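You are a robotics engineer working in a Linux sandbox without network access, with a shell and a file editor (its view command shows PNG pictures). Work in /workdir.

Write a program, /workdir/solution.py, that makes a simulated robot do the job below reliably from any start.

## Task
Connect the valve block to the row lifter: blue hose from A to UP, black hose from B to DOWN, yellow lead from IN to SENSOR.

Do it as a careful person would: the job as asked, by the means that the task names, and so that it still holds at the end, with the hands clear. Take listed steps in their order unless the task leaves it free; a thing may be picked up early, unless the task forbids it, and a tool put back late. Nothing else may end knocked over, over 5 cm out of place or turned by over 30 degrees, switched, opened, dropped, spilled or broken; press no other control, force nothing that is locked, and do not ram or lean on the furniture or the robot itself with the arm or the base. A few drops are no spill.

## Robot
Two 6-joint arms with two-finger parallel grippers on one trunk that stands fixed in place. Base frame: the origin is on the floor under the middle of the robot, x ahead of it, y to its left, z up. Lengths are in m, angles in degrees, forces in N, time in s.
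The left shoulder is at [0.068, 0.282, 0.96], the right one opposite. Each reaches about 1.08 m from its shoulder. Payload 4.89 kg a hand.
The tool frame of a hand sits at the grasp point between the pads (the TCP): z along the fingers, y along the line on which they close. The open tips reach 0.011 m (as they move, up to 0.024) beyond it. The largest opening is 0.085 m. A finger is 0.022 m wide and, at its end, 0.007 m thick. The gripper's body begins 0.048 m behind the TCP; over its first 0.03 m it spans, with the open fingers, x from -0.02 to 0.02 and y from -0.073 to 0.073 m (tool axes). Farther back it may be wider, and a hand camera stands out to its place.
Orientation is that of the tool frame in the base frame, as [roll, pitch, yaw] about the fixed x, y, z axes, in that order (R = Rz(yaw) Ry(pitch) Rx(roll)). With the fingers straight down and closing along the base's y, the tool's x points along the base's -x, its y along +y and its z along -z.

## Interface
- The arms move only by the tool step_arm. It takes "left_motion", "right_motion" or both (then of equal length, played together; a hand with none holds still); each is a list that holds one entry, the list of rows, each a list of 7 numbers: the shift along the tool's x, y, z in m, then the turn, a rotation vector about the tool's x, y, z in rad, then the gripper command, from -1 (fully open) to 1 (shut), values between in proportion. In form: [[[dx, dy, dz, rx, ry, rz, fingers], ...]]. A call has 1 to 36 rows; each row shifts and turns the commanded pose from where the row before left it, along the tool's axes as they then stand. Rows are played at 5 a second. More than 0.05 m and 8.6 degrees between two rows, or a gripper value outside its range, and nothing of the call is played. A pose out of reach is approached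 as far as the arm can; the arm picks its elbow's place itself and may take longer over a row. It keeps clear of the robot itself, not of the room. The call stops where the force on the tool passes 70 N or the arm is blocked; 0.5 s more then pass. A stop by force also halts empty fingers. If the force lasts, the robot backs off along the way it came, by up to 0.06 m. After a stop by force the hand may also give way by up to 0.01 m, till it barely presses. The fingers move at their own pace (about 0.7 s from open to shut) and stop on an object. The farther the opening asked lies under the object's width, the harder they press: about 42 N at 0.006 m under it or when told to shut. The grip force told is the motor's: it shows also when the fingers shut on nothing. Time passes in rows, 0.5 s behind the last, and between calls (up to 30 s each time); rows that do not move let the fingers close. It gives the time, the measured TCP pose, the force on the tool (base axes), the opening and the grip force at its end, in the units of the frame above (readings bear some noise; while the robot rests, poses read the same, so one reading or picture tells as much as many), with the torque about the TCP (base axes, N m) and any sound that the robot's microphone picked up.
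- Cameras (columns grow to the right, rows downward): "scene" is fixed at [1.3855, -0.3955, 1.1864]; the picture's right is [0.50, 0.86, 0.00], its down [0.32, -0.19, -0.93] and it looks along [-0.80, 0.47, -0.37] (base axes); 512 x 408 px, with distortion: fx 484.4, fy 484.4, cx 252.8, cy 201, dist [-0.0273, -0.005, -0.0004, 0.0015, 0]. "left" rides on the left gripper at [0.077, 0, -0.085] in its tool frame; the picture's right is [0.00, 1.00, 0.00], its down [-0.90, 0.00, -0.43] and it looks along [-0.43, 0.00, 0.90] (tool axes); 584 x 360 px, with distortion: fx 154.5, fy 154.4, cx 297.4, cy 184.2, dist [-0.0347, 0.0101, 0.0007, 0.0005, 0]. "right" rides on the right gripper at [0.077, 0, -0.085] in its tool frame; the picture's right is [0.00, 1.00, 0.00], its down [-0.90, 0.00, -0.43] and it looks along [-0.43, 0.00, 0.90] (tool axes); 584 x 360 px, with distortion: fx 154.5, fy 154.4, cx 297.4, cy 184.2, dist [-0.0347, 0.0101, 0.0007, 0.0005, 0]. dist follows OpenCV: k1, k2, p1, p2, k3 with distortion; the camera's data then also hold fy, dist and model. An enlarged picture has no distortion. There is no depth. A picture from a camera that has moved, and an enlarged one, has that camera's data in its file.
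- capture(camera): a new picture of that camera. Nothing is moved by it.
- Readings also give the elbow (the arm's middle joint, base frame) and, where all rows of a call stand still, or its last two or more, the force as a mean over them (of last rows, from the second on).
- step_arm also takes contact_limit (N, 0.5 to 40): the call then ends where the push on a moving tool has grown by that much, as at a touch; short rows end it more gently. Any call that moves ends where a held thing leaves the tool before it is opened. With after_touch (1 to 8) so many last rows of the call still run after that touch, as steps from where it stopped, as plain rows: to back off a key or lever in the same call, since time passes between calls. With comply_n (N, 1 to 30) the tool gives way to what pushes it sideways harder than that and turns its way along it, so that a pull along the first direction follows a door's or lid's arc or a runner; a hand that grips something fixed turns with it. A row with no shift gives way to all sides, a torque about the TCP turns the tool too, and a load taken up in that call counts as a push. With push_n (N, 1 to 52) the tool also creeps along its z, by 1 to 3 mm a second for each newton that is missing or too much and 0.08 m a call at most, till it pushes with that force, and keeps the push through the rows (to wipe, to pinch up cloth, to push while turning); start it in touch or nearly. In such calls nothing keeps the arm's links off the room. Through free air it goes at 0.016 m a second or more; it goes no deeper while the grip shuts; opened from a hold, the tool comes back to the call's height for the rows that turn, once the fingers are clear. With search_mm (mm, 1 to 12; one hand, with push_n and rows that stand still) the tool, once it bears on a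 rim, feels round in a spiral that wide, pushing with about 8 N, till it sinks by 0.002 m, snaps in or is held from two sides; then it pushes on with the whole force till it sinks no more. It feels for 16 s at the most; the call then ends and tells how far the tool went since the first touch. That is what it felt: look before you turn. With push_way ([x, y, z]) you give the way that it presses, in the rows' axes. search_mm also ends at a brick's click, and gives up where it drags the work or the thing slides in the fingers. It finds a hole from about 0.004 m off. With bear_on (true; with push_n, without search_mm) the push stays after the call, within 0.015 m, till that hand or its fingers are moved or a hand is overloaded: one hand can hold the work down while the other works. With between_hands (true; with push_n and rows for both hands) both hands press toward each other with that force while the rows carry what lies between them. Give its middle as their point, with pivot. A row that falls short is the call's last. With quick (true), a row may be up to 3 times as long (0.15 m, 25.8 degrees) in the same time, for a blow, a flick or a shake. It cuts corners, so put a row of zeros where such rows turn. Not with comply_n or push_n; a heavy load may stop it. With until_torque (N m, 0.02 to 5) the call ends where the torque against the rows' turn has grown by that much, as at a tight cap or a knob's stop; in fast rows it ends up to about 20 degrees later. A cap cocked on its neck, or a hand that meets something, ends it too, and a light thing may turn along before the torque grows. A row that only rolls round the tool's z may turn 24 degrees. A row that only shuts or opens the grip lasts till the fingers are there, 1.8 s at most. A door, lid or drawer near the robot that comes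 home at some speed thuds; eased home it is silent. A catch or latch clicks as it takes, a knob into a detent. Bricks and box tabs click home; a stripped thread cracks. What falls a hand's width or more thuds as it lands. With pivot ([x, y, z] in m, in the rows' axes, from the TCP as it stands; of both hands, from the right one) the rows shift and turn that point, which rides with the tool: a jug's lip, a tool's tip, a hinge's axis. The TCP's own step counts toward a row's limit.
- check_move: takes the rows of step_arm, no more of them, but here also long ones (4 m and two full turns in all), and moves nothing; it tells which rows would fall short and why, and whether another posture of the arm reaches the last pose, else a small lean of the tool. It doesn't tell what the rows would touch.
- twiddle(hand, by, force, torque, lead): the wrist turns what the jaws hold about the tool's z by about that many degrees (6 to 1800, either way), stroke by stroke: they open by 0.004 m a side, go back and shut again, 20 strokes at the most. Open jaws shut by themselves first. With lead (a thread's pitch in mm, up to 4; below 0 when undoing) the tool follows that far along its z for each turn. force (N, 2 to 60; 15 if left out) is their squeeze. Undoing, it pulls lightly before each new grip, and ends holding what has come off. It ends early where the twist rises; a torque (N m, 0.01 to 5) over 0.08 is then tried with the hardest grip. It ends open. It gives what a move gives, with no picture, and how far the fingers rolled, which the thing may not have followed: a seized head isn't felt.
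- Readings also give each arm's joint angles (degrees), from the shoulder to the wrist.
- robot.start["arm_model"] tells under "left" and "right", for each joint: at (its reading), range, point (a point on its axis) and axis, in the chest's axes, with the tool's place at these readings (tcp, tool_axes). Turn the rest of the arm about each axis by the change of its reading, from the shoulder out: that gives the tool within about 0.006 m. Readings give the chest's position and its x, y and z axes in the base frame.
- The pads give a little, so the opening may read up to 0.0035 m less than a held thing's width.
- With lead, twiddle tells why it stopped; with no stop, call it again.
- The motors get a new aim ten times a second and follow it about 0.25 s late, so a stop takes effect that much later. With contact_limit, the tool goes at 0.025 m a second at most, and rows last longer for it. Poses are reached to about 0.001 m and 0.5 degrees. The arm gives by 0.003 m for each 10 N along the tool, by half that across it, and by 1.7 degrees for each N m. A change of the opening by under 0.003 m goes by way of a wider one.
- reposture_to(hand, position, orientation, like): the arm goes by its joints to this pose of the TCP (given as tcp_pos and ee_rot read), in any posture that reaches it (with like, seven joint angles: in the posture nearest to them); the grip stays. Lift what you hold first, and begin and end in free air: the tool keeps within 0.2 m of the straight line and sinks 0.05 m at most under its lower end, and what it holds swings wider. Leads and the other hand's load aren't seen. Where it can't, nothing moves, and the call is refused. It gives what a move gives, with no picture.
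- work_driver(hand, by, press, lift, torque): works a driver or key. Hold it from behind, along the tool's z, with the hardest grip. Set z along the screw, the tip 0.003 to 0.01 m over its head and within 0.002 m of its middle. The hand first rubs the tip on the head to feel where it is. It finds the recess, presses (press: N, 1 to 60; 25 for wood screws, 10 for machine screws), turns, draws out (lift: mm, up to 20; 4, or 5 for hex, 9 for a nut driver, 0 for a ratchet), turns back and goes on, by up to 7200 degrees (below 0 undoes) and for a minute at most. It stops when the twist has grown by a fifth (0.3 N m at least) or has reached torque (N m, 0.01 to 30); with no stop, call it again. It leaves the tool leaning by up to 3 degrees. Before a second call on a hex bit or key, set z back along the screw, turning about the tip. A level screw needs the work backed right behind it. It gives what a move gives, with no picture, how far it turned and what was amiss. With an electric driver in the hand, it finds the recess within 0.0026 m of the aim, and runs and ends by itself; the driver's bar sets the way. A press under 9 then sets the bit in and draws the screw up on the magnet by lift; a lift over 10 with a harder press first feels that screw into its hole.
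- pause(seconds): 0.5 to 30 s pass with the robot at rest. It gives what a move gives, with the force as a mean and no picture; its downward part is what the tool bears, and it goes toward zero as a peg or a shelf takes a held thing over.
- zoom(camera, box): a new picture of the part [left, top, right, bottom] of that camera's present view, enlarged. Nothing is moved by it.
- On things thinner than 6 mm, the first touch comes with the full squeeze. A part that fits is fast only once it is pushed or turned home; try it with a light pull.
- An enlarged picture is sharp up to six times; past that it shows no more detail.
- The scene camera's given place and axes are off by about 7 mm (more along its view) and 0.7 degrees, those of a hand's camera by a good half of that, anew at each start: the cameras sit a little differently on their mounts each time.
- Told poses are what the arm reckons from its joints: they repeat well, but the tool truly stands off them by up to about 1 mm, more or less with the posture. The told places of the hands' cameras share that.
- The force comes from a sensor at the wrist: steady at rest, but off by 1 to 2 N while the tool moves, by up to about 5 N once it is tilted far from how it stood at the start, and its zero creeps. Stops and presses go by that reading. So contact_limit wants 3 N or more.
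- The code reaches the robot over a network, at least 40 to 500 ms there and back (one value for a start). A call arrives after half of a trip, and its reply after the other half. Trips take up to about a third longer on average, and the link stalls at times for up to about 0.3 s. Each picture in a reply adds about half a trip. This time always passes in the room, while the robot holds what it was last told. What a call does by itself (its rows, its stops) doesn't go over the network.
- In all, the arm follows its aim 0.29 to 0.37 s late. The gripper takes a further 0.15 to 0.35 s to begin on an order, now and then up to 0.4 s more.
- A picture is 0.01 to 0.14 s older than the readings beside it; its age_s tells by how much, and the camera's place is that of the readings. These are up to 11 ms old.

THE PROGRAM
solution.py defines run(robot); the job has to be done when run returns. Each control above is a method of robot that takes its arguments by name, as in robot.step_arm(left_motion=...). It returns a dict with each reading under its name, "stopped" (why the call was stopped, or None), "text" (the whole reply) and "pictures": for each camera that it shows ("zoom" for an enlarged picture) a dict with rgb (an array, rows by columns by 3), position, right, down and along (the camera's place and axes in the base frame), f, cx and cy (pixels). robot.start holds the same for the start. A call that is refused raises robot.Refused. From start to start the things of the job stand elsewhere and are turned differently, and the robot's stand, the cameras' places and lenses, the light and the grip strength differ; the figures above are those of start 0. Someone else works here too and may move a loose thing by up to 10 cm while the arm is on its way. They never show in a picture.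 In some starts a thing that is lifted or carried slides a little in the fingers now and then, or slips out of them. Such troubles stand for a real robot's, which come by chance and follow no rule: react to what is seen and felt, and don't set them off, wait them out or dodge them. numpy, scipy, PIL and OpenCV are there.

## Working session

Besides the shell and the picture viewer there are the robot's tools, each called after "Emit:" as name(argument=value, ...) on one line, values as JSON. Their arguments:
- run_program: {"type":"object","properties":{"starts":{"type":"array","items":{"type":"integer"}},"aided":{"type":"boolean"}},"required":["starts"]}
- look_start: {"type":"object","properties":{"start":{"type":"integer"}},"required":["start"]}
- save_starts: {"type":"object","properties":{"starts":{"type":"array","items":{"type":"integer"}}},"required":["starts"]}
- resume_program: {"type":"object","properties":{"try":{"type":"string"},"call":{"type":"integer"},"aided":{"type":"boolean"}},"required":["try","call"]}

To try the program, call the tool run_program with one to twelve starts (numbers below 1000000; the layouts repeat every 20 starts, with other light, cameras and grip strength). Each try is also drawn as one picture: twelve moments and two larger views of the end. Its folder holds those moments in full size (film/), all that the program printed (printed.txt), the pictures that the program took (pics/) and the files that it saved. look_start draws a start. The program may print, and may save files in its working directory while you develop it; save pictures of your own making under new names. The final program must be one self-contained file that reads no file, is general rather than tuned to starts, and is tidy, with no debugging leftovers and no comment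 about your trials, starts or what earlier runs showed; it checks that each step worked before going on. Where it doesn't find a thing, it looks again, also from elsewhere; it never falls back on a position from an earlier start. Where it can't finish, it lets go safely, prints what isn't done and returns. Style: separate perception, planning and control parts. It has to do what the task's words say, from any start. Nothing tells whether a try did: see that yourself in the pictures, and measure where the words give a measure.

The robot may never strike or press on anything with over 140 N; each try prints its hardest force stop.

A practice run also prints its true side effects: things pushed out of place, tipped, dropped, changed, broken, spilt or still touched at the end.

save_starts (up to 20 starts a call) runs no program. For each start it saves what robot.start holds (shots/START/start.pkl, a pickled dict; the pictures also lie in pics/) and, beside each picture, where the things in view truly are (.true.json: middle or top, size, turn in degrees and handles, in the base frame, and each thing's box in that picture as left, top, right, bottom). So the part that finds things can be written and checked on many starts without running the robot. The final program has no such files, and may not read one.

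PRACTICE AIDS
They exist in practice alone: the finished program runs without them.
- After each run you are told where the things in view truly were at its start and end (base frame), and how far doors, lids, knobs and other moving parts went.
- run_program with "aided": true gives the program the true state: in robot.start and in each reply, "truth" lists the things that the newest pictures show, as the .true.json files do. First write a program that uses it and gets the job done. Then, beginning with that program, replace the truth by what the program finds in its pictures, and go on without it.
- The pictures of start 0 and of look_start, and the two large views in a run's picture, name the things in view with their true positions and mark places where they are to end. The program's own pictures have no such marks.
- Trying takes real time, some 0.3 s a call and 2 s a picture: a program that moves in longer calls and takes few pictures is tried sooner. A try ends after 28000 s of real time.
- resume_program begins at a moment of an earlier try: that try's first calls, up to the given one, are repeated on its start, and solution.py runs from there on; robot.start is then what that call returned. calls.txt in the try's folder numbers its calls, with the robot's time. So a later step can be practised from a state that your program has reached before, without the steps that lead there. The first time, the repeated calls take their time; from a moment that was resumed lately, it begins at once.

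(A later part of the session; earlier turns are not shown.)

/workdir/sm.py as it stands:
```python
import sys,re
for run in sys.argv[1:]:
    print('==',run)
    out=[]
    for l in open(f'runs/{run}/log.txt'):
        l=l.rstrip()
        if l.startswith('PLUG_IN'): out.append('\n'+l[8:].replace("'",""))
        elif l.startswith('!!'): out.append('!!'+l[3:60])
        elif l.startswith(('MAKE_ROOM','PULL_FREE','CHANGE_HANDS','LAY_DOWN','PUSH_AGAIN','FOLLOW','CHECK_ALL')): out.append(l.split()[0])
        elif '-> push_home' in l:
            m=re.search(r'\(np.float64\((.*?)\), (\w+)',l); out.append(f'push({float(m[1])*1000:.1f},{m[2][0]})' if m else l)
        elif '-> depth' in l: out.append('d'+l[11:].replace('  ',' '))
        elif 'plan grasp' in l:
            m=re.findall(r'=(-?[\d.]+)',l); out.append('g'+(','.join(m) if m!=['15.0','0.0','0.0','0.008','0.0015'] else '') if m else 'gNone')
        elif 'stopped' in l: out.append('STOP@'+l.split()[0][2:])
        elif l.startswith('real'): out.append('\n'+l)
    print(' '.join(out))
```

```bash
cd /workdir && ls && wc -l src/*.py && cat build.sh && cat src/00_head.py src/31_job.py
```

```text
__pycache__
b_drag.py
b_go.py
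build.sh
core.py
core_prev.py
core_v2.py
core_v3.py
d_ins.py
d_left.py
d_log.py
d_map.py
d_res.py
d_survey.py
dev.py
edit.py
ld.py
mkres.py
mont.py
pics
raw.py
runs
shots
sm.py
solution.py
src
src_v1
src_v2
src_v3
src_v4a
src_v4b
src_v4c
start0
t1.py
t10.py
t11.py
t12.py
t13.py
t14.py
t15.py
t16.py
t17.py
t18.py
t19.py
t2.py
t20.py
t21.py
t22.py
t23.py
t24.py
t25.py
t3.py
t4.py
t5.py
t6.py
t7.py
t8.py
t9.py
v
  144 src/00_head.py
   60 src/10_picture.py
  216 src/11_blocks.py
  264 src/12_plugs.py
   59 src/20_arm.py
  310 src/21_plan.py
  101 src/30_hand.py
  531 src/31_job.py
 1685 total
#!/bin/bash
# usage: build.sh [extra dev file]  -> solution.py ; core.py always
cd /workdir; cat src/*.py > core.py
if [ -n "$1" ]; then cat core.py "$1" > solution.py; else cp core.py solution.py; fi
python3 -c "import ast;ast.parse(open('solution.py').read())"
"""Connects the valve block to the row lifter with two hoses and a sensor lead.

The file has four parts: the shapes of the things, perception (pictures to poses),
planning (reach, clearance, choice of grasp) and control (hands and the job's steps).
Lengths are in m, angles in degrees and forces in N.
"""
from dataclasses import dataclass, replace
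from functools import cached_property
from itertools import islice, product

import cv2
import numpy as np
from scipy import ndimage
from scipy.optimize import least_squares, linear_sum_assignment
from scipy.spatial import KDTree
from scipy.spatial.transform import Rotation

# ======================================================================================
# The job and the shapes of its things
# ======================================================================================

CONNECTIONS = (("blue", "A", "UP"), ("black", "B", "DOWN"), ("yellow", "IN", "SENSOR"))
COLOURS = tuple(colour for colour, *_ in CONNECTIONS)
PLUGS = tuple((colour, name) for colour, *names in CONNECTIONS for name in names)
PORT_NAMES = tuple(name for _, name in PLUGS)

PORT_PITCH = 0.050            # between neighbouring ports of a block
PORT_HEIGHT = 0.038           # above the bench
HOLE_RADIUS = 0.004

# A block's frame sits in its middle port: x into the port, y to the left. The boxes hold
# its body, its foot and the parts on its top.
BLOCK_BOXES = (((0.0, -0.088, -0.04), (0.06, 0.088, 0.037)), ((-0.007, -0.103, -0.04), (0.07, 0.103, -0.027)))
VALVE_TOP_BOX = ((0.0, -0.075, 0.037), (0.06, 0.075, 0.072))
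LIFTER_TOP_BOX = ((0.0, -0.112, 0.037), (0.06, 0.112, 0.072))

# The bench's frame lies on the bench between the blocks and has their axes. The hands keep
# out of these boxes, behind and beside the blocks, where the chart and other things stand.
KEEP_OUT_BOXES = (((0.075, -0.33, 0.0), (0.5, 0.33, 0.05)),
                  ((0.105, -0.33, 0.05), (0.5, 0.33, 0.12)),
                  ((0.15, -0.33, 0.12), (0.5, 0.33, 0.27)),
                  ((-0.06, -0.8, 0.0), (0.5, -0.455, 0.09)))
WORK_AREA = ((-0.2, -0.37, -1.0), (0.0, 0.35, 1.0))       # where a plug may be laid

# A plug is a hexagonal body with a pin in front and a black boot behind. Its frame sits
# in the middle of the body's front: x along the pin, z up while it lies on the bench.
BODY_LENGTH = 0.028
BODY_FLAT = 0.0075            # from the axis to a flat
BODY_CORNER = 0.00866         # from the axis to a corner
PIN_LENGTH = 0.013
PIN_RADIUS = {"blue": 0.003, "black": 0.003, "yellow": 0.004}
BOOT_LENGTH = 0.008
BOOT_RADII = (0.0055, 0.0034)
CABLE_RADIUS = 0.002
CABLE_LENGTH = 0.43           # from boot to boot
PLUG_LENGTH = BODY_LENGTH + BOOT_LENGTH

FINGER_HALF_WIDTH = 0.011
FINGER_THICKNESS = 0.0075
FULL_OPENING = 0.0853

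UP = np.array([0.0, 0.0, 1.0])


class Trouble(Exception):
    """A step did not work; the message says what was seen or felt."""


def direction(heading):
    """The level unit vector of a heading."""
    angle = np.radians(heading)
    return np.array([np.cos(angle), np.sin(angle), 0.0])


def heading_of(vector):
    return float(np.degrees(np.arctan2(vector[1], vector[0])))


def wrap(angle):
    return (angle + 180.0) % 360.0 - 180.0


def grid(xs, ys):
    """All pairs (x, y) as an array of shape (len(ys), len(xs), 2)."""
    return np.stack(np.meshgrid(xs, ys), axis=-1)


@dataclass(frozen=True)
class Frame:
    """A rigid frame: its origin, and its axes as the columns of a matrix."""
    origin: np.ndarray
    axes: np.ndarray

    @staticmethod
    def level(origin, heading):
        return Frame(np.asarray(origin, float), Rotation.from_euler("z", heading, degrees=True).as_matrix())

    @staticmethod
    def tool(origin, heading, tilt, roll=0.0):
        """A tool with its fingers down, closing across the heading. Its wrist leans back from
        the heading by the tilt and to the right by the roll. The camera is on the rear side."""
        return Frame(np.asarray(origin, float),
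                     Rotation.from_euler("ZXY", [heading, roll, 180.0 - tilt], degrees=True).as_matrix())

    @property
    def heading(self):
        """The heading of the x axis."""
        return heading_of(self.axes[:, 0])

    def to_world(self, points):
        return np.asarray(points) @ self.axes.T + self.origin

    def to_local(self, points):
        return (np.asarray(points) - self.origin) @ self.axes

    def __matmul__(self, other):
        return Frame(self.to_world(other.origin), self.axes @ other.axes)

    def inverse(self):
        return Frame(-self.origin @ self.axes, self.axes.T)

    def shifted(self, shift):
        """The frame moved by a shift given in the outer axes."""
        return Frame(self.origin + shift, self.axes)

    def nudged(self, change):
        """The frame moved by a shift and a rotation vector (rad), both in its own axes."""
        return self @ Frame(np.asarray(change[:3], float), Rotation.from_rotvec(change[3:]).as_matrix())


ROOM = Frame(np.zeros(3), np.eye(3))


def tool_angles(tool):
    """A tool's heading, tilt and roll, as Frame.tool takes them."""
    heading, roll, pitch = Rotation.from_matrix(tool.axes).as_euler("ZXY", degrees=True)
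    return heading, wrap(180.0 - pitch), roll


def fingertip_reach(gap):
    """How far the fingertips stand beyond the TCP at an opening."""
    return np.sqrt(0.0575 ** 2 - (gap / 2 - 0.0055) ** 2) - 0.0331


class Job:
    """The steps of the job. Each raises Trouble where its check fails."""
    ATTEMPTS = 10                 # at one plug in a round
    ROUNDS = 3                    # of checking it all and plugging in what is missing
    CARRY_HEIGHTS = (0.075, 0.125)  # of a carried plug: over the seated plugs, and over the blocks
    SEARCH_HEIGHT = 1.08          # of the TCP over the floor, while the bench is unknown
    LYING_MATCH, SEATED_MATCH, HELD_MATCH = 0.37, 0.28, 0.23     # the least of a plug's edges with a picture
    PUSHES = (16.0, 21.0)         # the usual push on a plug, and the hardest
    HOME_DEPTH = -0.0008          # the least depth in its port at which a plug's front is seen when home
    SLIP = 0.0009                 # a plug that is seen this much farther out than before gets another push
    GIVE = np.array([0.00022, 0.00013, 0.00022])     # m for each N: into a port, across it, upward

    def __init__(self, robot):
        self.hand, self.other_hand = Hand(robot, "right"), Hand(robot, "left")
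        self.site = None
        self.tried = set()        # names of the ports that a plug was brought to
        self.filled = {}          # names of the ports whose plug is home, with its depth as seen then
        self.load = None          # the plug in the fingers: its frame in the tool's, and where it lay
        self.failed_grasps = 0    # in a row; a grasp fails unless it gets the plug to its place
        self.snags = []           # the pulls at the present plug's cable that were stopped
        self.random = np.random.default_rng(0)

    @property
    def filled_ports(self):
        return [self.site.ports[name] for name in self.filled]

    @property
    def missing(self):
        return [(colour, name) for colour, name in PLUGS if name not in self.filled]

    @property
    def planner(self):
        return Planner(self.hand.arm, self.site, self.filled_ports)

    def planner_round(self, plug, colour, pictures):
        """A planner that knows what the pictures show besides a plug."""
        return replace(self.planner, clutter=find_clutter(pictures, self.site, self.filled, plug, colour))

    def seated_end(self, colour):
        """The port that holds an end of a lead, or None."""
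        return next((self.site.ports[name] for lead, name in PLUGS if lead == colour and name in self.filled), None)

    # -- Getting about -----------------------------------------------------------------

    def rise(self):
        """Lifts the hand straight up until it may pass over the blocks."""
        lack = SAFE_HEIGHT - self.site.height(self.hand.aim.origin)
        if lack > 0.002:
            self.hand.travel(self.hand.aim.shifted(lack * UP), step=0.025)

    def go_to(self, tool):
        """Brings the empty hand to a pose by way of the safe height."""
        self.rise()
        lack = SAFE_HEIGHT - self.site.height(tool.origin)
        self.hand.travel(*([tool.shifted(lack * UP)] if lack > 0.002 else []), tool)

    def hover(self):
        """Takes the hand to a place high over the bench, in front of the blocks."""
        place = self.site.bench.to_world([-0.2, 0.0, 0.33])
        self.go_to(Frame.tool(place, heading_of(place - self.hand.arm.base), 0.0))

    def park_other_hand(self):
        """Takes the idle hand up and back, out of the way."""
        base = self.other_hand.arm.base
        self.other_hand.travel(Frame.tool(base + [0.34, -0.14 * np.sign(base[1]), 0.46], 0.0, 0.0))

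    # -- The blocks --------------------------------------------------------------------

    def survey(self):
        """Finds and measures the ports, and settles on the hand that reaches them best."""
        self.park_other_hand()
        self.measure_site(self.search_blocks())
        if replace(self.planner, arm=self.other_hand.arm).ports_in_reach() > self.planner.ports_in_reach():
            self.hover()
            self.hand, self.other_hand = self.other_hand, self.hand
            self.park_other_hand()
            self.hover()
            self.measure_site(self.site.blocks)

    def search_blocks(self):
        """Looks round until both blocks are found."""
        blocks = []

        def viewpoints():
            for x, y, heading in ((0.5, -0.1, 45), (0.62, -0.12, 90), (0.45, -0.05, 0), (0.45, 0.05, -45), (0.45, -0.3, 20)):
                yield Frame.tool([x, y, self.SEARCH_HEIGHT], heading, 10.0)
                for sideways in (-0.16, 0.16) if blocks else ():
                    place = blocks[0].to_world([-0.2, sideways, 0.0])
                    yield Frame.tool([place[0], place[1], self.SEARCH_HEIGHT], blocks[0].heading, 15.0)

        size = np.array(self.hand.lens["rgb"].shape[1::-1])
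        for tool in filter(self.hand.arm.reaches, viewpoints()):
            self.hand.travel(tool)
            for left in (0.25, 0.04, 0.46):
                for block in find_blocks(self.hand.zoom(size * [left, 0.17], size * [left + 0.5, 0.67])):
                    if all(np.linalg.norm(block.origin - other.origin) > 0.1 for other in blocks):
                        blocks.append(block)
                if len(blocks) == 2:
                    return blocks
        raise Trouble("the two blocks were not found")

    def measure_site(self, blocks):
        """Measures the ports from close by, and with them how the camera sits on the hand."""
        hand = self.hand
        outline = face_points(grid([-0.095, 0.095], [-0.045, 0.05]))
        sightings = []
        for round_number in range(3):
            for block in blocks:
                for tool in calibration_views(hand.arm, hand.mount, block.shifted(0.015 * round_number * UP)):
                    hand.travel(tool)
                    sightings += sight_holes(hand.look(block.to_world(outline)), blocks)
            counts = [sum(sighting[1] == index for sighting in sightings) for index in range(len(blocks))]
            if min(counts) >= 5 and sum(counts) >= 14:
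                mount_error, measured, misfit = adjust_blocks_and_mount(sightings, blocks)
                port_indices = read_port_names(sightings)
                if misfit < 0.0006 and port_indices:
                    hand.mount_error = mount_error
                    self.site = Site(measured, port_indices)
                    return
        raise Trouble("the ports could not be measured and their labels read")

    # -- Finding a plug ----------------------------------------------------------------

    def look_down(self, target, height, reach):
        """A picture of the bench within a reach (ahead and sideways) of a point, or None."""
        tool = self.planner.view_from_above(self.hand.mount, target, height)
        if tool is None:
            return None
        self.rise()
        self.hand.opening = FULL_OPENING
        self.go_to(tool)
        corners = [(ahead * reach[0], sideways * reach[1], 0.0) for ahead in (-1, 1) for sideways in (-1, 1)]
        return self.hand.look(Frame.level(self.site.at_height(target, 0.0), tool_angles(tool)[0]).to_world(corners))

    def overviews(self, places):
        """Pictures of the bench round some places, given in its frame; each is taken when asked
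        for, and never twice from the very same spot."""
        targets = (self.site.bench.to_world([*(place + self.random.uniform(-0.015, 0.015, 2)), 0.0]) for place in places)
        return filter(None, (self.look_down(target, 0.34, (0.17, 0.24)) for target in targets))

    def inspect(self, colour, rough):
        """Looks at a plug from close above. Returns the picture and the plug's frame, or None."""
        picture = self.look_down(rough.to_world([-BODY_LENGTH / 2, 0.0, 0.0]), 0.225, (0.055, 0.08))
        for guess in find_plugs(picture, self.site, colour, self.filled_ports) if picture else ():
            match, plug = fit_plug(picture, colour, guess, [0.002, 0.002, 0.002, 0.12, 0.06, 0.08],
                                   [0.005, 0.005, 0.002, 0.2, 0.1, 0.2])
            if match > self.LYING_MATCH:
                return picture, plug
        return None

    def locate(self, colour, port):
        """Finds a loose plug of a colour; of two, the one on the port's side. Returns as inspect does."""
        side = np.sign(self.site.along(port.origin))
        places = [(-0.09, 0.2 * side), (-0.09, -0.2 * side), (-0.13, 0.0), (-0.03, 0.33 * side), (-0.2, 0.1 * side), (-0.03, 0.08 * side)]
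        later = []
        for count, picture in enumerate(self.overviews(places), 1):
            later += find_plugs(picture, self.site, colour, self.filled_ports)
            later.sort(key=lambda rough: side * self.site.along(rough.origin))
            while later and (self.seated_end(colour) or side * self.site.along(later[-1].origin) > (0.1 if count == 1 else -0.06)):
< truncated lines 378-438 >
...r the other leads to a tool pose, feeling for a snag."""
        hand = self.hand
        for height in self.CARRY_HEIGHTS:
            way = self.planner.carry(hand.aim, goal, self.load[0], height)
            arrived = way and hand.move(*way, step=0.005, contact_limit=6.0)
            self.check_grip()
            if arrived:
                return
        raise Trouble("the plug could not be carried to its place")

    def lay_down(self, place):
        """Lays the held plug at a level place on the bench."""
        tool = tool_holding(Frame.level(self.site.at_height(place.origin, BODY_FLAT), place.heading), self.load[0])
        self.carry(tool.shifted(0.012 * UP))
        self.hand.move(tool, step=0.002, contact_limit=4.0)
        self.let_go()

    def let_go(self, opening=RELEASE_OPENING):
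        """Opens the fingers a little and draws them off."""
        self.hand.set_opening(opening)
        self.load = None
        self.hand.travel(self.hand.aim.nudged([0.0, 0.0, -0.03, 0.0, 0.0, 0.0]), step=0.015)

    def pull_free(self, colour, plug):
        """Draws a plug that can't be grasped where it lies into the open, by its cable."""
        hand, site = self.hand, self.site
        self.failed_grasps = 0
        picture = self.look_down(plug.to_world([-0.09, 0.0, 0.0]) + [*self.random.uniform(-0.03, 0.03, 2), 0.0], 0.3, (0.16, 0.24))
        cable = trace_cable(picture, site, plug, colour) if picture else []
        if len(cable) < 7:
            raise Trouble(f"the {colour} plug's cable was not made out")
        planner = self.planner_round(plug, colour, [picture])
        pulls = (planner.pull(plug, cable, self.snags, self.random, bundled) for bundled in (False, True))
        pull = next(filter(None, pulls), None)
        if not pull:
            raise Trouble(f"neither the {colour} plug nor its cable can be grasped")
        grip, end = pull
        hand.opening = CABLE_OPENING
        self.go_to(grip.shifted(0.015 * UP))
        hand.move(grip.shifted(-0.003 * UP), step=0.002, contact_limit=3.5)
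        hand.move(hand.aim.shifted(0.0005 * UP))
        hand.set_opening(0.0)
        if not 0.0012 < hand.gap < 4 * CABLE_RADIUS + 0.001:
            raise Trouble(f"the fingers hold no cable: they stand {hand.gap * 1000:.1f} mm apart")
        lifted = grip.shifted(0.012 * UP)
        if not hand.move(lifted, end, step=0.005, contact_limit=5.0):
            self.snags.append(pull)
            hand.move(straight_way(hand.arm, hand.aim, lifted, 0.02)[0], step=0.005)      # slackens what has snagged
        self.let_go(CABLE_OPENING)

    def take(self, colour, found, port=None):
        """Picks a found plug up, in a way that suits the port if one is given. Returns False
        if it can't be grasped where it lies, or if that has failed twice."""
        picture, plug = found
        grasp = self.failed_grasps < 2 and self.planner_round(plug, colour, [picture]).grasp(plug, port)
        if grasp:
            self.failed_grasps += 1
            self.pick_up(colour, plug, grasp)
        return bool(grasp)

    def bring_into_open(self, colour, found, port):
        """Moves a plug to where it can be grasped: by a hold on its free end, or else by its cable."""
        picture, plug = found
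        if self.failed_grasps < 2 and self.planner_round(plug, colour, [picture]).grasp(plug):
            pictures = [picture, *self.overviews([(-0.07, self.site.along(port.origin))])]
            place = self.planner_round(plug, colour, pictures).place_near(port, self.near_stretch(colour, plug, pictures)[-1])
            if place and self.take(colour, found):
                self.lay_down(place)
                return
        self.pull_free(colour, plug)

    def free_hand(self):
        """Empties the hand after a mishap. A plug goes back to where it lay, or else straight down."""
        hand = self.hand
        hand.aim = hand.tool
        if self.load and hand.gap > 2 * CABLE_RADIUS:
            try:
                self.lay_down(self.load[1])
            except Trouble:
                hand.move(Frame(self.site.at_height(hand.aim.origin, 0.02), hand.aim.axes), step=0.005, contact_limit=4.0)
        self.load = None
        if hand.opening < RELEASE_OPENING:
            hand.set_opening(RELEASE_OPENING)
        self.rise()

    # -- Plugging in -------------------------------------------------------------------

    def see_held(self, colour):
        """Measures how the plug sits in the fingers now, since it may have rolled or slid."""
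        hand, (held, origin) = self.hand, self.load
        self.check_grip()
        picture = hand.look(plug_corners(hand.tool @ held, 0.01))
        tool = picture.told @ hand.mount.inverse()
        upright = tool @ Frame(held.origin * [1, 0, 1], Frame.tool(np.zeros(3), 0.0, lean_of(held)).axes.T)
        roll = np.arccos(np.clip(hand.gap / (2 * BODY_CORNER), BODY_FLAT / BODY_CORNER, 1.0))
        fits = []
        for sign, wide in ((1, 1), (-1, 1), (1, 4)):
            scale = np.array([wide, 1, wide, 1, wide, 1])
            match, plug = fit_plug(picture, colour, upright.nudged([0, 0, 0, sign * roll, 0, 0]),
                                   scale * [0.0015, 0.0005, 0.0015, 0.12, 0.05, 0.01],
                                   scale * [0.002, 0.002, 0.002, 0.4, 0.05, 0.02], slot=hand.gap - 0.0033)
            fits.append((match - 0.012 * wide, plug))
        match, plug = max(fits, key=lambda fit: fit[0])
        if match < self.HELD_MATCH:
            raise Trouble(f"the {colour} plug was not made out in the fingers")
        self.load = tool.inverse() @ plug, origin
        return self.load[0]

    def way_in(self, port):
        way = self.planner.way_in(port, self.load[0])
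        if way is None:
            raise Trouble("the plug sits too badly in the fingers")
        return way

    def push_home(self, port, held, idle_force):
        """Pushes the held plug along the port's axis in short steps, giving way sideways as the force
        asks, till it goes no farther. Returns the depth of its front and whether it clicked."""
        hand = self.hand

        def depth():
            return port.to_local(hand.tool.to_world(held.origin))[0]

        def press(push):
            felt = (hand.force - idle_force) @ port.axes
            hand.move(hand.aim.shifted(port.axes @ (self.GIVE * (felt + [push, 0.0, 0.0]))), step=0.002)
            return hand.heard_click()

        clicked = False
        for push in self.PUSHES:
            for _ in range(12):
                before = depth()
                clicked |= press(push)
                bearing = (idle_force - hand.force) @ port.axes[:, 0] > 0.8 * push
                if depth() - before < 0.0004 and bearing or depth() > (0.002 if clicked else 0.008):
                    break
            if clicked or not -PIN_LENGTH + 0.002 < depth() < 0.008:
                break
        reached = depth()
        press(1.0)
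        return reached, clicked

    def insert(self, colour, port):
        """Lines the held plug up by sight and pushes it in; if it meets the rim, it feels for the hole.
        Returns whether it clicked."""
        hand = self.hand
        for attempt in range(3):
            held = self.see_held(colour)
            way = self.way_in(port)
            hand.travel(tool_holding(way, held, -PIN_LENGTH - 0.003), step=0.008)
            idle_force = hand.force
            if attempt:
                hand.play([hand.row()] * 3, push_n=12.0, search_mm=5.0, push_way=list(map(float, hand.aim.axes.T @ way.axes[:, 0])))
                hand.aim = hand.tool
            clicked = hand.heard_click()
            depth, clicked_now = self.push_home(way, held, idle_force)
            if clicked or clicked_now or depth > -PIN_LENGTH / 2:
                return clicked or clicked_now
            hand.travel(tool_holding(way, held, -STAND_OFF), step=0.004)
        raise Trouble(f"the {colour} plug did not go into its port")

    def see_in_port(self, colour, port):
        """The frame of the plug of a colour that sticks in a port, or None."""
        picture = self.hand.look(plug_corners(port.nudged([-0.005, 0, 0, 0, 0, 0]), 0.008))
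        fits = [fit_plug(picture, colour, port.nudged([-0.003, 0, 0, roll, 0, 0]),
                         [0.004, 0.0006, 0.0008, 0.12, 0.04, 0.02], [0.015, 0.001, 0.0015, 0.4, 0.15, 0.06])
                for roll in (0.0, np.radians(30.0))]
        match, plug = max(fits, key=lambda fit: fit[0])
        return plug if match > self.SEATED_MATCH and colour_share(picture, self.site, plug, colour) > 0.6 else None

    def hold_at(self, port):
        others = [filled for filled in self.filled_ports if filled is not port]
        hold = replace(self.planner, filled_ports=others).hold_at(port)
        if hold is None:
            raise Trouble("the port is out of reach")
        return hold

    def visit_port(self, colour, port):
        """Goes over a port and looks what sticks in it."""
        tool = tool_holding(*self.hold_at(port))
        self.hand.opening = RELEASE_OPENING + 0.01
        self.go_to(tool.nudged([0.0, 0.0, -0.035, 0.0, 0.0, 0.0]))
        return self.see_in_port(colour, port)

    def push_again(self, port, plug):
        """Takes hold of a plug that sticks in its port and pushes it home."""
        hand = self.hand
        way, held = self.hold_at(port)
        tool = tool_holding(way, held).shifted(plug.to_world([-BODY_LENGTH / 2, 0, 0]) - port.to_world([-BODY_LENGTH / 2, 0, 0]))
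        hand.opening = RELEASE_OPENING
        hand.travel(tool.nudged([0.0, 0.0, -0.022, 0.0, 0.0, 0.0]))
        self.lower_onto(tool)
        idle_force = hand.force
        hand.set_opening(0.0)
        self.check_grip()
        self.push_home(way, held, idle_force)

    @staticmethod
    def depth_in(port, plug):
        return port.to_local(plug.origin)[0] if plug else -np.inf

    # -- The whole ---------------------------------------------------------------------

    def persist(self, what, step, attempts):
        """Repeats a step until it returns True; returns whether it did."""
        self.failed_grasps, self.snags = 0, []
        for _ in range(attempts):
            try:
                if step():
                    return True
            except Trouble as trouble:
                print(f"{what}: {trouble}")
                self.free_hand()
        return False

    def lay_aside(self, colour, port, pairs, pictures):
        """Moves a plug out of the way if the leads between some pairs of ports, once connected, would hem it
        in or take it along. Returns whether that is settled. The list of pictures is kept up to date."""
        pictures[:] = pictures or self.overviews([(-0.09, 0.25), (-0.09, 0.0), (-0.09, -0.25)])
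        roughs = (rough for picture in pictures for rough in find_plugs(picture, self.site, colour, []))
        rough = next((rough for rough in roughs if self.site.along(rough.origin) * self.site.along(port.origin) > 0), None)
        if rough is None:
            return True
        hemmed_in = self.planner.foreseeing(pairs).is_hemmed_in(rough, port)
        planner = self.planner_round(rough, colour, pictures).foreseeing(pairs)
        cable = self.near_stretch(colour, rough, pictures)
        highest_cost = np.inf if hemmed_in else planner.tangling(cable) - 2.5
        place = highest_cost > 0 and planner.place_near(port, cable[-1], highest_cost)
        if not place:
            return True
        pictures.clear()
        found = self.inspect(colour, rough)
        if found and self.take(colour, found):
            self.lay_down(place)
            return True
        if found and hemmed_in:
            self.pull_free(colour, found[1])
        return not hemmed_in

    def make_room(self, turn):
        """Before a lead's turn, lays those plugs of the later leads aside that would be in the way."""
        pictures = []
        for index in range(len(CONNECTIONS) - 1, turn, -1):
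            colour, *names = CONNECTIONS[index]
            pairs = [[self.site.ports[end] for end in ends] for _, *ends in CONNECTIONS[:index]]
            for name in names:
                self.persist(f"Laying the {colour} plug for {name} aside",
                             lambda: self.lay_aside(colour, self.site.ports[name], pairs, pictures), 3)

    def plug_in(self, colour, name):
        """One go at a port. Returns whether its plug is home: it has to look so, and it has to have
        clicked or borne a second push."""
        port = self.site.ports[name]
        if stuck := name in self.tried and self.visit_port(colour, port):
            self.push_again(port, stuck)
            firm = True
        else:
            found = self.locate(colour, port)
            if not found:
                self.pull_free(colour, self.follow_lead(colour))
                return False
            if not self.take(colour, found, port):
                self.bring_into_open(colour, found, port)
                return False
            self.carry(tool_holding(self.way_in(port), self.load[0], -STAND_OFF))
            self.failed_grasps = 0
            self.tried.add(name)
            firm = self.insert(colour, port)
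        self.let_go()
        if firm and (depth := self.depth_in(port, self.see_in_port(colour, port))) > self.HOME_DEPTH:
            self.filled[name] = depth
        return name in self.filled

    def connect(self, plugs):
        for colour, name in plugs:
            self.persist(f"The {colour} plug for {name}", lambda: self.plug_in(colour, name), self.ATTEMPTS)

    def check_all(self):
        """Looks at the seated plugs once more, since a later lead may have tugged one out."""
        for colour, name in reversed(PLUGS):
            port = self.site.ports[name]
            if name in self.filled:
                depth = self.depth_in(port, self.visit_port(colour, port))
                if depth < max(self.HOME_DEPTH, self.filled[name] - self.SLIP):
                    print(f"The {colour} plug in {name} needs another push")
                    del self.filled[name]

    def connect_all(self):
        for turn, (colour, *names) in enumerate(CONNECTIONS):
            self.make_room(turn)
            self.connect([(colour, name) for name in names])
        for _ in range(self.ROUNDS):
            self.check_all()
            if not self.missing:
                return
            self.connect(self.missing)

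    def withdraw(self):
        if self.site:
            self.free_hand()
            self.hover()


def run(robot):
    job = Job(robot)
    for steps in ((job.survey, job.connect_all), (job.withdraw,)):
        try:
            for step in steps:
                step()
        except Trouble as trouble:
            print(f"Stopped: {trouble}")
    missing = ", ".join(f"{colour} to {name}" for colour, name in job.missing)
    print(f"Not done: {missing}" if missing else "All six plugs are home.")
```

```bash
cd /workdir && sed -n 120,200p src/31_job.py; cat src/30_hand.py
```

```text
        raise Trouble("the ports could not be measured and their labels read")

    # -- Finding a plug ----------------------------------------------------------------

    def look_down(self, target, height, reach):
        """A picture of the bench within a reach (ahead and sideways) of a point, or None."""
        tool = self.planner.view_from_above(self.hand.mount, target, height)
        if tool is None:
            return None
        self.rise()
        self.hand.opening = FULL_OPENING
        self.go_to(tool)
        corners = [(ahead * reach[0], sideways * reach[1], 0.0) for ahead in (-1, 1) for sideways in (-1, 1)]
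        return self.hand.look(Frame.level(self.site.at_height(target, 0.0), tool_angles(tool)[0]).to_world(corners))

    def overviews(self, places):
        """Pictures of the bench round some places, given in its frame; each is taken when asked
        for, and never twice from the very same spot."""
        targets = (self.site.bench.to_world([*(place + self.random.uniform(-0.015, 0.015, 2)), 0.0]) for place in places)
        return filter(None, (self.look_down(target, 0.34, (0.17, 0.24)) for target in targets))

    def inspect(self, colour, rough):
        """Looks at a plug from close above. Returns the picture and the plug's frame, or None."""
        picture = self.look_down(rough.to_world([-BODY_LENGTH / 2, 0.0, 0.0]), 0.225, (0.055, 0.08))
        for guess in find_plugs(picture, self.site, colour, self.filled_ports) if picture else ():
            match, plug = fit_plug(picture, colour, guess, [0.002, 0.002, 0.002, 0.12, 0.06, 0.08],
                                   [0.005, 0.005, 0.002, 0.2, 0.1, 0.2])
            if match > self.LYING_MATCH:
                return picture, plug
        return None

    def locate(self, colour, port):
        """Finds a loose plug of a colour; of two, the one on the port's side. Returns as inspect does."""
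        side = np.sign(self.site.along(port.origin))
        places = [(-0.09, 0.2 * side), (-0.09, -0.2 * side), (-0.13, 0.0), (-0.03, 0.33 * side), (-0.2, 0.1 * side), (-0.03, 0.08 * side)]
        later = []
        for count, picture in enumerate(self.overviews(places), 1):
            later += find_plugs(picture, self.site, colour, self.filled_ports)
            later.sort(key=lambda rough: side * self.site.along(rough.origin))
            while later and (self.seated_end(colour) or side * self.site.along(later[-1].origin) > (0.1 if count == 1 else -0.06)):
                if found := self.inspect(colour, later.pop()):
                    return found
        return next(filter(None, (self.inspect(colour, rough) for rough in reversed(later))), None)

    def near_stretch(self, colour, plug, pictures):
        """Points along the first stretch of a plug's cable, from the picture that shows most of it."""
        traces = (trace_cable(picture, self.site, plug, colour, NEAR_STRETCH) for picture in pictures)
        return np.array([frame.origin for frame in max(traces, key=len)])

    def follow_lead(self, colour):
        """Follows a lead from its seated end to where the other plug has to be; returns that frame."""
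        seated = self.seated_end(colour)
        middle = self.site.bench.to_world([-0.1, 0.0, 0.0]) + [*self.random.uniform(-0.04, 0.04, 2), 0.0]
        picture = seated and self.look_down(middle, 0.36, (0.2, 0.38))
        if not picture:
            raise Trouble(f"no loose {colour} plug was found")
        end = trace_cable(picture, self.site, seated, colour, CABLE_LENGTH)[-1]
        return Frame.level(end.to_world([-PLUG_LENGTH, 0.0, 0.0]), end.heading + 180.0)

    # -- Picking up and laying down ----------------------------------------------------

    def lower_onto(self, tool):
        """Lowers the open fingers by feel; the bench may stop them just short."""
        if not self.hand.move(tool, step=0.004, contact_limit=4.0):
            short = self.hand.distance_to(tool)
            if short > 0.003:
                raise Trouble(f"the fingers met something {short * 1000:.0f} mm before the grasp")
            self.hand.move(self.hand.aim.shifted(0.001 * UP))

    @property
    def holds_plug(self):
        return 2 * BODY_FLAT - 0.002 < self.hand.gap < 2 * BODY_CORNER + 0.0012

    def check_grip(self):
        if not self.holds_plug:
            raise Trouble(f"the fingers hold no plug: they stand {self.hand.gap * 1000:.1f} mm apart")

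    def pick_up(self, colour, plug, grasp):
        """Grasps a lying plug after a last look from just above it."""
        hand, site = self.hand, self.site
        hand.opening = grasp.opening
# ======================================================================================
# Control
# ======================================================================================

class Hand:
    """One arm with its gripper and camera. It keeps track of the commanded pose, from which
    the robot counts every row."""
    MAX_ROWS = 36
    SETTLING_ROWS = 2

    def __init__(self, robot, side):
        self.robot, self.side = robot, side
        self.arm = Arm(robot.start, side)
        self.reply = robot.start
        self.aim = self.tool
        self.opening = FULL_OPENING
        self.lens = robot.start["pictures"][side]
        self.mount = self.tool.inverse() @ Picture.from_reply(self.lens, np.zeros(6)).told
        self.mount_error = np.zeros(6)

    @property
    def tool(self):
        """The measured pose."""
        turn = Rotation.from_euler("xyz", self.reply[f"{self.side}_ee_rot"], degrees=True)
        return Frame(np.array(self.reply[f"{self.side}_tcp_pos"]), turn.as_matrix())

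    @property
    def gap(self):
        return self.reply[f"{self.side}_finger_gap"]

    @property
    def force(self):
        return np.array(self.reply[f"{self.side}_wrist_force"])

    def distance_to(self, tool):
        return float(np.linalg.norm(self.tool.origin - tool.origin))

    def heard_click(self):
        return any(word in str(self.reply.get("heard", "")) for word in ("snap", "click"))

    def row(self, change=(0.0,) * 6):
        return [float(value) for value in change] + [float(np.clip(1 - 2 * self.opening / FULL_OPENING, -1, 1))]

    def ask(self, control, **arguments):
        try:
            return control(**arguments)
        except self.robot.Refused as refusal:
            raise Trouble(f"the robot refused a call: {refusal}") from refusal

    def play(self, rows, **options):
        """Plays rows; returns whether they all ran."""
        for first in range(0, len(rows), self.MAX_ROWS):
            motion = {f"{self.side}_motion": [rows[first:first + self.MAX_ROWS]]}
            self.reply = self.ask(self.robot.step_arm, **motion, **options)
            if self.reply["stopped"]:
                self.aim = self.tool
                return False
        return True

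    def move(self, *goals, step=0.04, **options):
        """Goes through the goals on straight lines; returns whether nothing stopped it."""
        rows = []
        for goal in goals:
            for pose in straight_way(self.arm, self.aim, goal, step):
                change = self.aim.inverse() @ pose
                rows.append(self.row([*change.origin, *Rotation.from_matrix(change.axes).as_rotvec()]))
                self.aim = pose
        return self.play(rows + [self.row()] * self.SETTLING_ROWS, **options)

    def travel(self, *goals, step=0.04):
        """A move through free air, which has to arrive. Small errors add up over the rows;
        a second, short move takes them out."""
        ran = self.move(*goals, step=step)
        if ran and 0.0007 < self.distance_to(goals[-1]) < 0.01:
            self.aim = self.tool
            ran = self.move(goals[-1], step=step)
        if not ran or self.distance_to(goals[-1]) > 0.01:
            self.aim = self.tool
            raise Trouble(f"the {self.side} hand did not arrive: {self.reply['stopped'] or 'out of reach'}")

    def set_opening(self, opening):
        self.opening = opening
        self.play([self.row()])

    def look(self, points):
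        """An enlarged picture that holds the points, as far as the camera's view does."""
        local = (self.tool @ self.mount).nudged(self.mount_error).to_local(points).reshape(-1, 3)
        flat = local[:, :2] / np.maximum(local[:, 2:], 0.01)
        pixels = flat * self.lens["f"] + [self.lens["cx"], self.lens["cy"]]
        return self.zoom(pixels.min(axis=0), pixels.max(axis=0))

    def zoom(self, low, high):
        """An enlarged picture that holds a box of the camera's view."""
        size = np.array(self.lens["rgb"].shape[1::-1])
        low, high = np.clip([low, high], 0, size)
        half = size / 2 * max(np.max((high - low) / size), 1 / 6)
        middle = np.clip((low + high) / 2, half, size - half)
        box = [int(round(value)) for value in (*(middle - half), *(middle + half))]
        return Picture.from_reply(self.ask(self.robot.zoom, camera=self.side, box=box)["pictures"]["zoom"], self.mount_error)
```

```bash
cd /workdir && python3 sm.py 020_start112 | sed -E 's/ d\[[^]]*\]//g' | cut -c1-220 | tail -70
```

```text
== 020_start112
MAKE_ROOM g LAY_DOWN g LAY_DOWN g8.0,0.0,0.0,0.008,0.0045 STOP@180.2 LAY_DOWN STOP@200.2 
[blue, A] g push(1.3,T) 
[blue, UP] g8.0,0.0,0.0,0.008,0.0045 push(0.7,T) MAKE_ROOM 
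[black, B] g push(0.9,T) 
[black, DOWN] g push(1.1,T) MAKE_ROOM 
[yellow, IN] g15.0,12.0,0.0,0.008,0.0015 STOP@469.8 !!carry the plug could not be carried to its place !!plug_in the plug could not be carried to its place LAY_DOWN STOP@480.8 
[yellow, IN] g15.0,24.0,0.0,0.008,0.0015 !!see_held the yellow plug was not made out in the fingers !!insert the yellow plug was not made out in the fingers !!plug_in the yellow plug was not made out in the fingers LAY_D
[yellow, IN] dNone g22.0,24.0,0.0,0.008,0.0015 !!see_held the yellow plug was not made out in the fingers !!insert the yellow plug was not made out in the fingers !!plug_in the yellow plug was not made out in the fingers
[yellow, IN] dNone g22.0,24.0,0.0,0.008,0.0015 !!see_held the yellow plug was not made out in the fingers !!insert the yellow plug was not made out in the fingers !!plug_in the yellow plug was not made out in the fingers
[yellow, IN] dNone g22.0,24.0,0.0,0.008,0.0015 !!see_held the yellow plug was not made out in the fingers !!insert the yellow plug was not made out in the fingers !!plug_in the yellow plug was not made out in the fingers
[yellow, IN] dNone gNone gNone PULL_FREE STOP@742.5 STOP@751.4 
[yellow, IN] dNone g push(1.6,T) 
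[yellow, SENSOR] g15.0,24.0,0.0,0.008,0.0015 push(1.7,T) CHECK_ALL 
real 1151 from 17:59:16 cpu 67 rss 210
```

```bash
cd /workdir && cat t6.py; grep -n -B6 -A2 "not made out" runs/020_start112/log.txt | cut -c1-230 | head -90; sed -n 198,222p src/31_job.py
```

```text
from t2 import *
ims=[]
def add(run,ids):
    pics,fits,sites=loadlog(run)
    for i in ids:
        im=bgr(pics[i])[::-1,::-1].copy(); cv2.putText(im,f'{run[4:]} {i}',(5,20),0,.6,(0,0,255),2); ims.append(im)
import sys
for a in sys.argv[2:]:
    r,i=a.split(':'); add(r.replace('s','_start'),[int(x) for x in i.split(',')])
mont(ims,'v/a.png',int(sys.argv[1]),scale=0.8 if len(ims)>4 else 1)
389-  t=515.6 r n=30 ['cont'] [-47.7, 109.7, 68.0] h=-0.0 t=17.8 F=[-0.2, 0.2, 0.6] gap=0.016 miss=0.3  
390-INSERT ['yellow']
391-SEE_HELD ['yellow']
392-   fit see_held yellow pic55 m=0.20 B(-25,108,38.0 h-0) | vs guess [0.8, -1.0, 1.2] [-7.2, -0.7, 0.1]
393-   fit see_held yellow pic55 m=0.19 B(-24,107,37.6 h-1) | vs guess [1.4, -1.6, -0.4] [-17.9, 2.1, -0.3]
394-   fit see_held yellow pic55 m=0.18 B(-18,111,34.8 h3) | vs guess [7.1, 0.8, -3.1] [4.9, 7.1, -0.1]
395:!! see_held the yellow plug was not made out in the fingers
396:!! insert the yellow plug was not made out in the fingers
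397:!! plug_in the yellow plug was not made out in the fingers
398-FREE_HAND []
399-LAY_DOWN []
--
438-  t=580.5 r n=49 ['cont'] [-52.6, 110.7, 70.0] h=-0.2 t=26.7 F=[-0.1, 0.1, -0.1] gap=0.016 miss=2.0  
439-INSERT ['yellow']
440-SEE_HELD ['yellow']
441-   fit see_held yellow pic61 m=0.20 B(-29,111,35.5 h-1) | vs guess [-1.8, -0.0, -3.4] [-2.3, -3.0, 0.7]
442-   fit see_held yellow pic61 m=0.21 B(-24,110,44.0 h-1) | vs guess [3.3, -1.8, 5.1] [7.3, 2.8, -0.1]
443-   fit see_held yellow pic61 m=0.27 B(-15,109,41.2 h-3) | vs guess [11.9, 0.6, 2.6] [-1.4, -1.9, -1.9]
444:!! see_held the yellow plug was not made out in the fingers
445:!! insert the yellow plug was not made out in the fingers
446:!! plug_in the yellow plug was not made out in the fingers
447-FREE_HAND []
448-LAY_DOWN []
--
486-  t=638.7 r n=28 ['cont'] [-52.2, 110.1, 67.9] h=-0.1 t=27.8 F=[-0.1, -0.0, -0.1] gap=0.0151 miss=0.4  
487-INSERT ['yellow']
488-SEE_HELD ['yellow']
489-   fit see_held yellow pic67 m=0.21 B(-27,110,36.5 h-1) | vs guess [-1.1, 0.1, -1.4] [-2.0, -2.6, 0.7]
490-   fit see_held yellow pic67 m=0.21 B(-27,110,36.6 h-0) | vs guess [-1.5, 1.3, -0.5] [-3.6, -1.9, -1.0]
491-   fit see_held yellow pic67 m=0.22 B(-29,110,37.1 h2) | vs guess [-3.5, 0.5, -1.0] [-2.8, 6.1, -0.9]
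492:!! see_held the yellow plug was not made out in the fingers
493:!! insert the yellow plug was not made out in the fingers
494:!! plug_in the yellow plug was not made out in the fingers
495-FREE_HAND []
496-LAY_DOWN []
--
535-  t=698.3 r n=28 ['cont'] [-52.9, 109.3, 67.7] h=-0.1 t=30.4 F=[0.1, -0.1, 0.2] gap=0.0151 miss=0.6  
536-INSERT ['yellow']
537-SEE_HELD ['yellow']
538-   fit see_held yellow pic73 m=0.23 B(-25,109,36.8 h-1) | vs guess [-0.2, 0.4, -1.2] [-1.8, -1.0, -0.7]
539-   fit see_held yellow pic73 m=0.23 B(-26,109,37.1 h-1) | vs guess [-0.9, 1.1, -0.1] [-2.8, 0.8, -0.9]
540-   fit see_held yellow pic73 m=0.22 B(-18,109,34.2 h2) | vs guess [7.3, -1.2, -3.3] [-30.1, 6.0, -1.6]
541:!! see_held the yellow plug was not made out in the fingers
542:!! insert the yellow plug was not made out in the fingers
543:!! plug_in the yellow plug was not made out in the fingers
544-FREE_HAND []
545-LAY_DOWN []
        """Grasps a lying plug after a last look from just above it."""
        hand, site = self.hand, self.site
        hand.opening = grasp.opening
        self.go_to(grasp.tool(site, plug).shifted(0.028 * UP))
        picture = hand.look(plug_corners(plug, 0.006))
        match, plug = fit_plug(picture, colour, plug, [0.002, 0.002, 0.001, 0.05, 0.04, 0.04], [0.004, 0.004, 0.002, 0.15, 0.1, 0.1])
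        if match < self.LYING_MATCH or colour_share(picture, site, plug, colour) < 0.5:
            raise Trouble(f"the {colour} plug is no longer where it was seen")
        self.lower_onto(grasp.tool(site, plug))
        if grasp.tips == HIGH_TIPS:     # once past the cable, the fingertips can go lower for a deeper hold
            hand.set_opening(2 * BODY_CORNER + 0.0015)
            hand.move(hand.aim.shifted(-0.002 * UP), step=0.001, contact_limit=3.0)
        hand.set_opening(SQUEEZE_OPENING)
        if not self.holds_plug:         # fingers that have ridden up on the plug must not open against it
            hand.move(hand.aim.shifted(0.012 * UP))
        self.check_grip()
        hand.set_opening(0.0)
        held = grasp.held(site, plug)
        short = (hand.tool.origin - grasp.tool(site, plug).origin)[2]
        self.load = held.shifted(-short * hand.tool.axes[2]), plug

    def carry(self, goal):
        """Takes the held plug over the other leads to a tool pose, feeling for a snag."""
        hand = self.hand
        for height in self.CARRY_HEIGHTS:
```

```bash
cd /workdir && python3 t6.py 2 020s112:54,55,61,73
```

```text
(no output)
```

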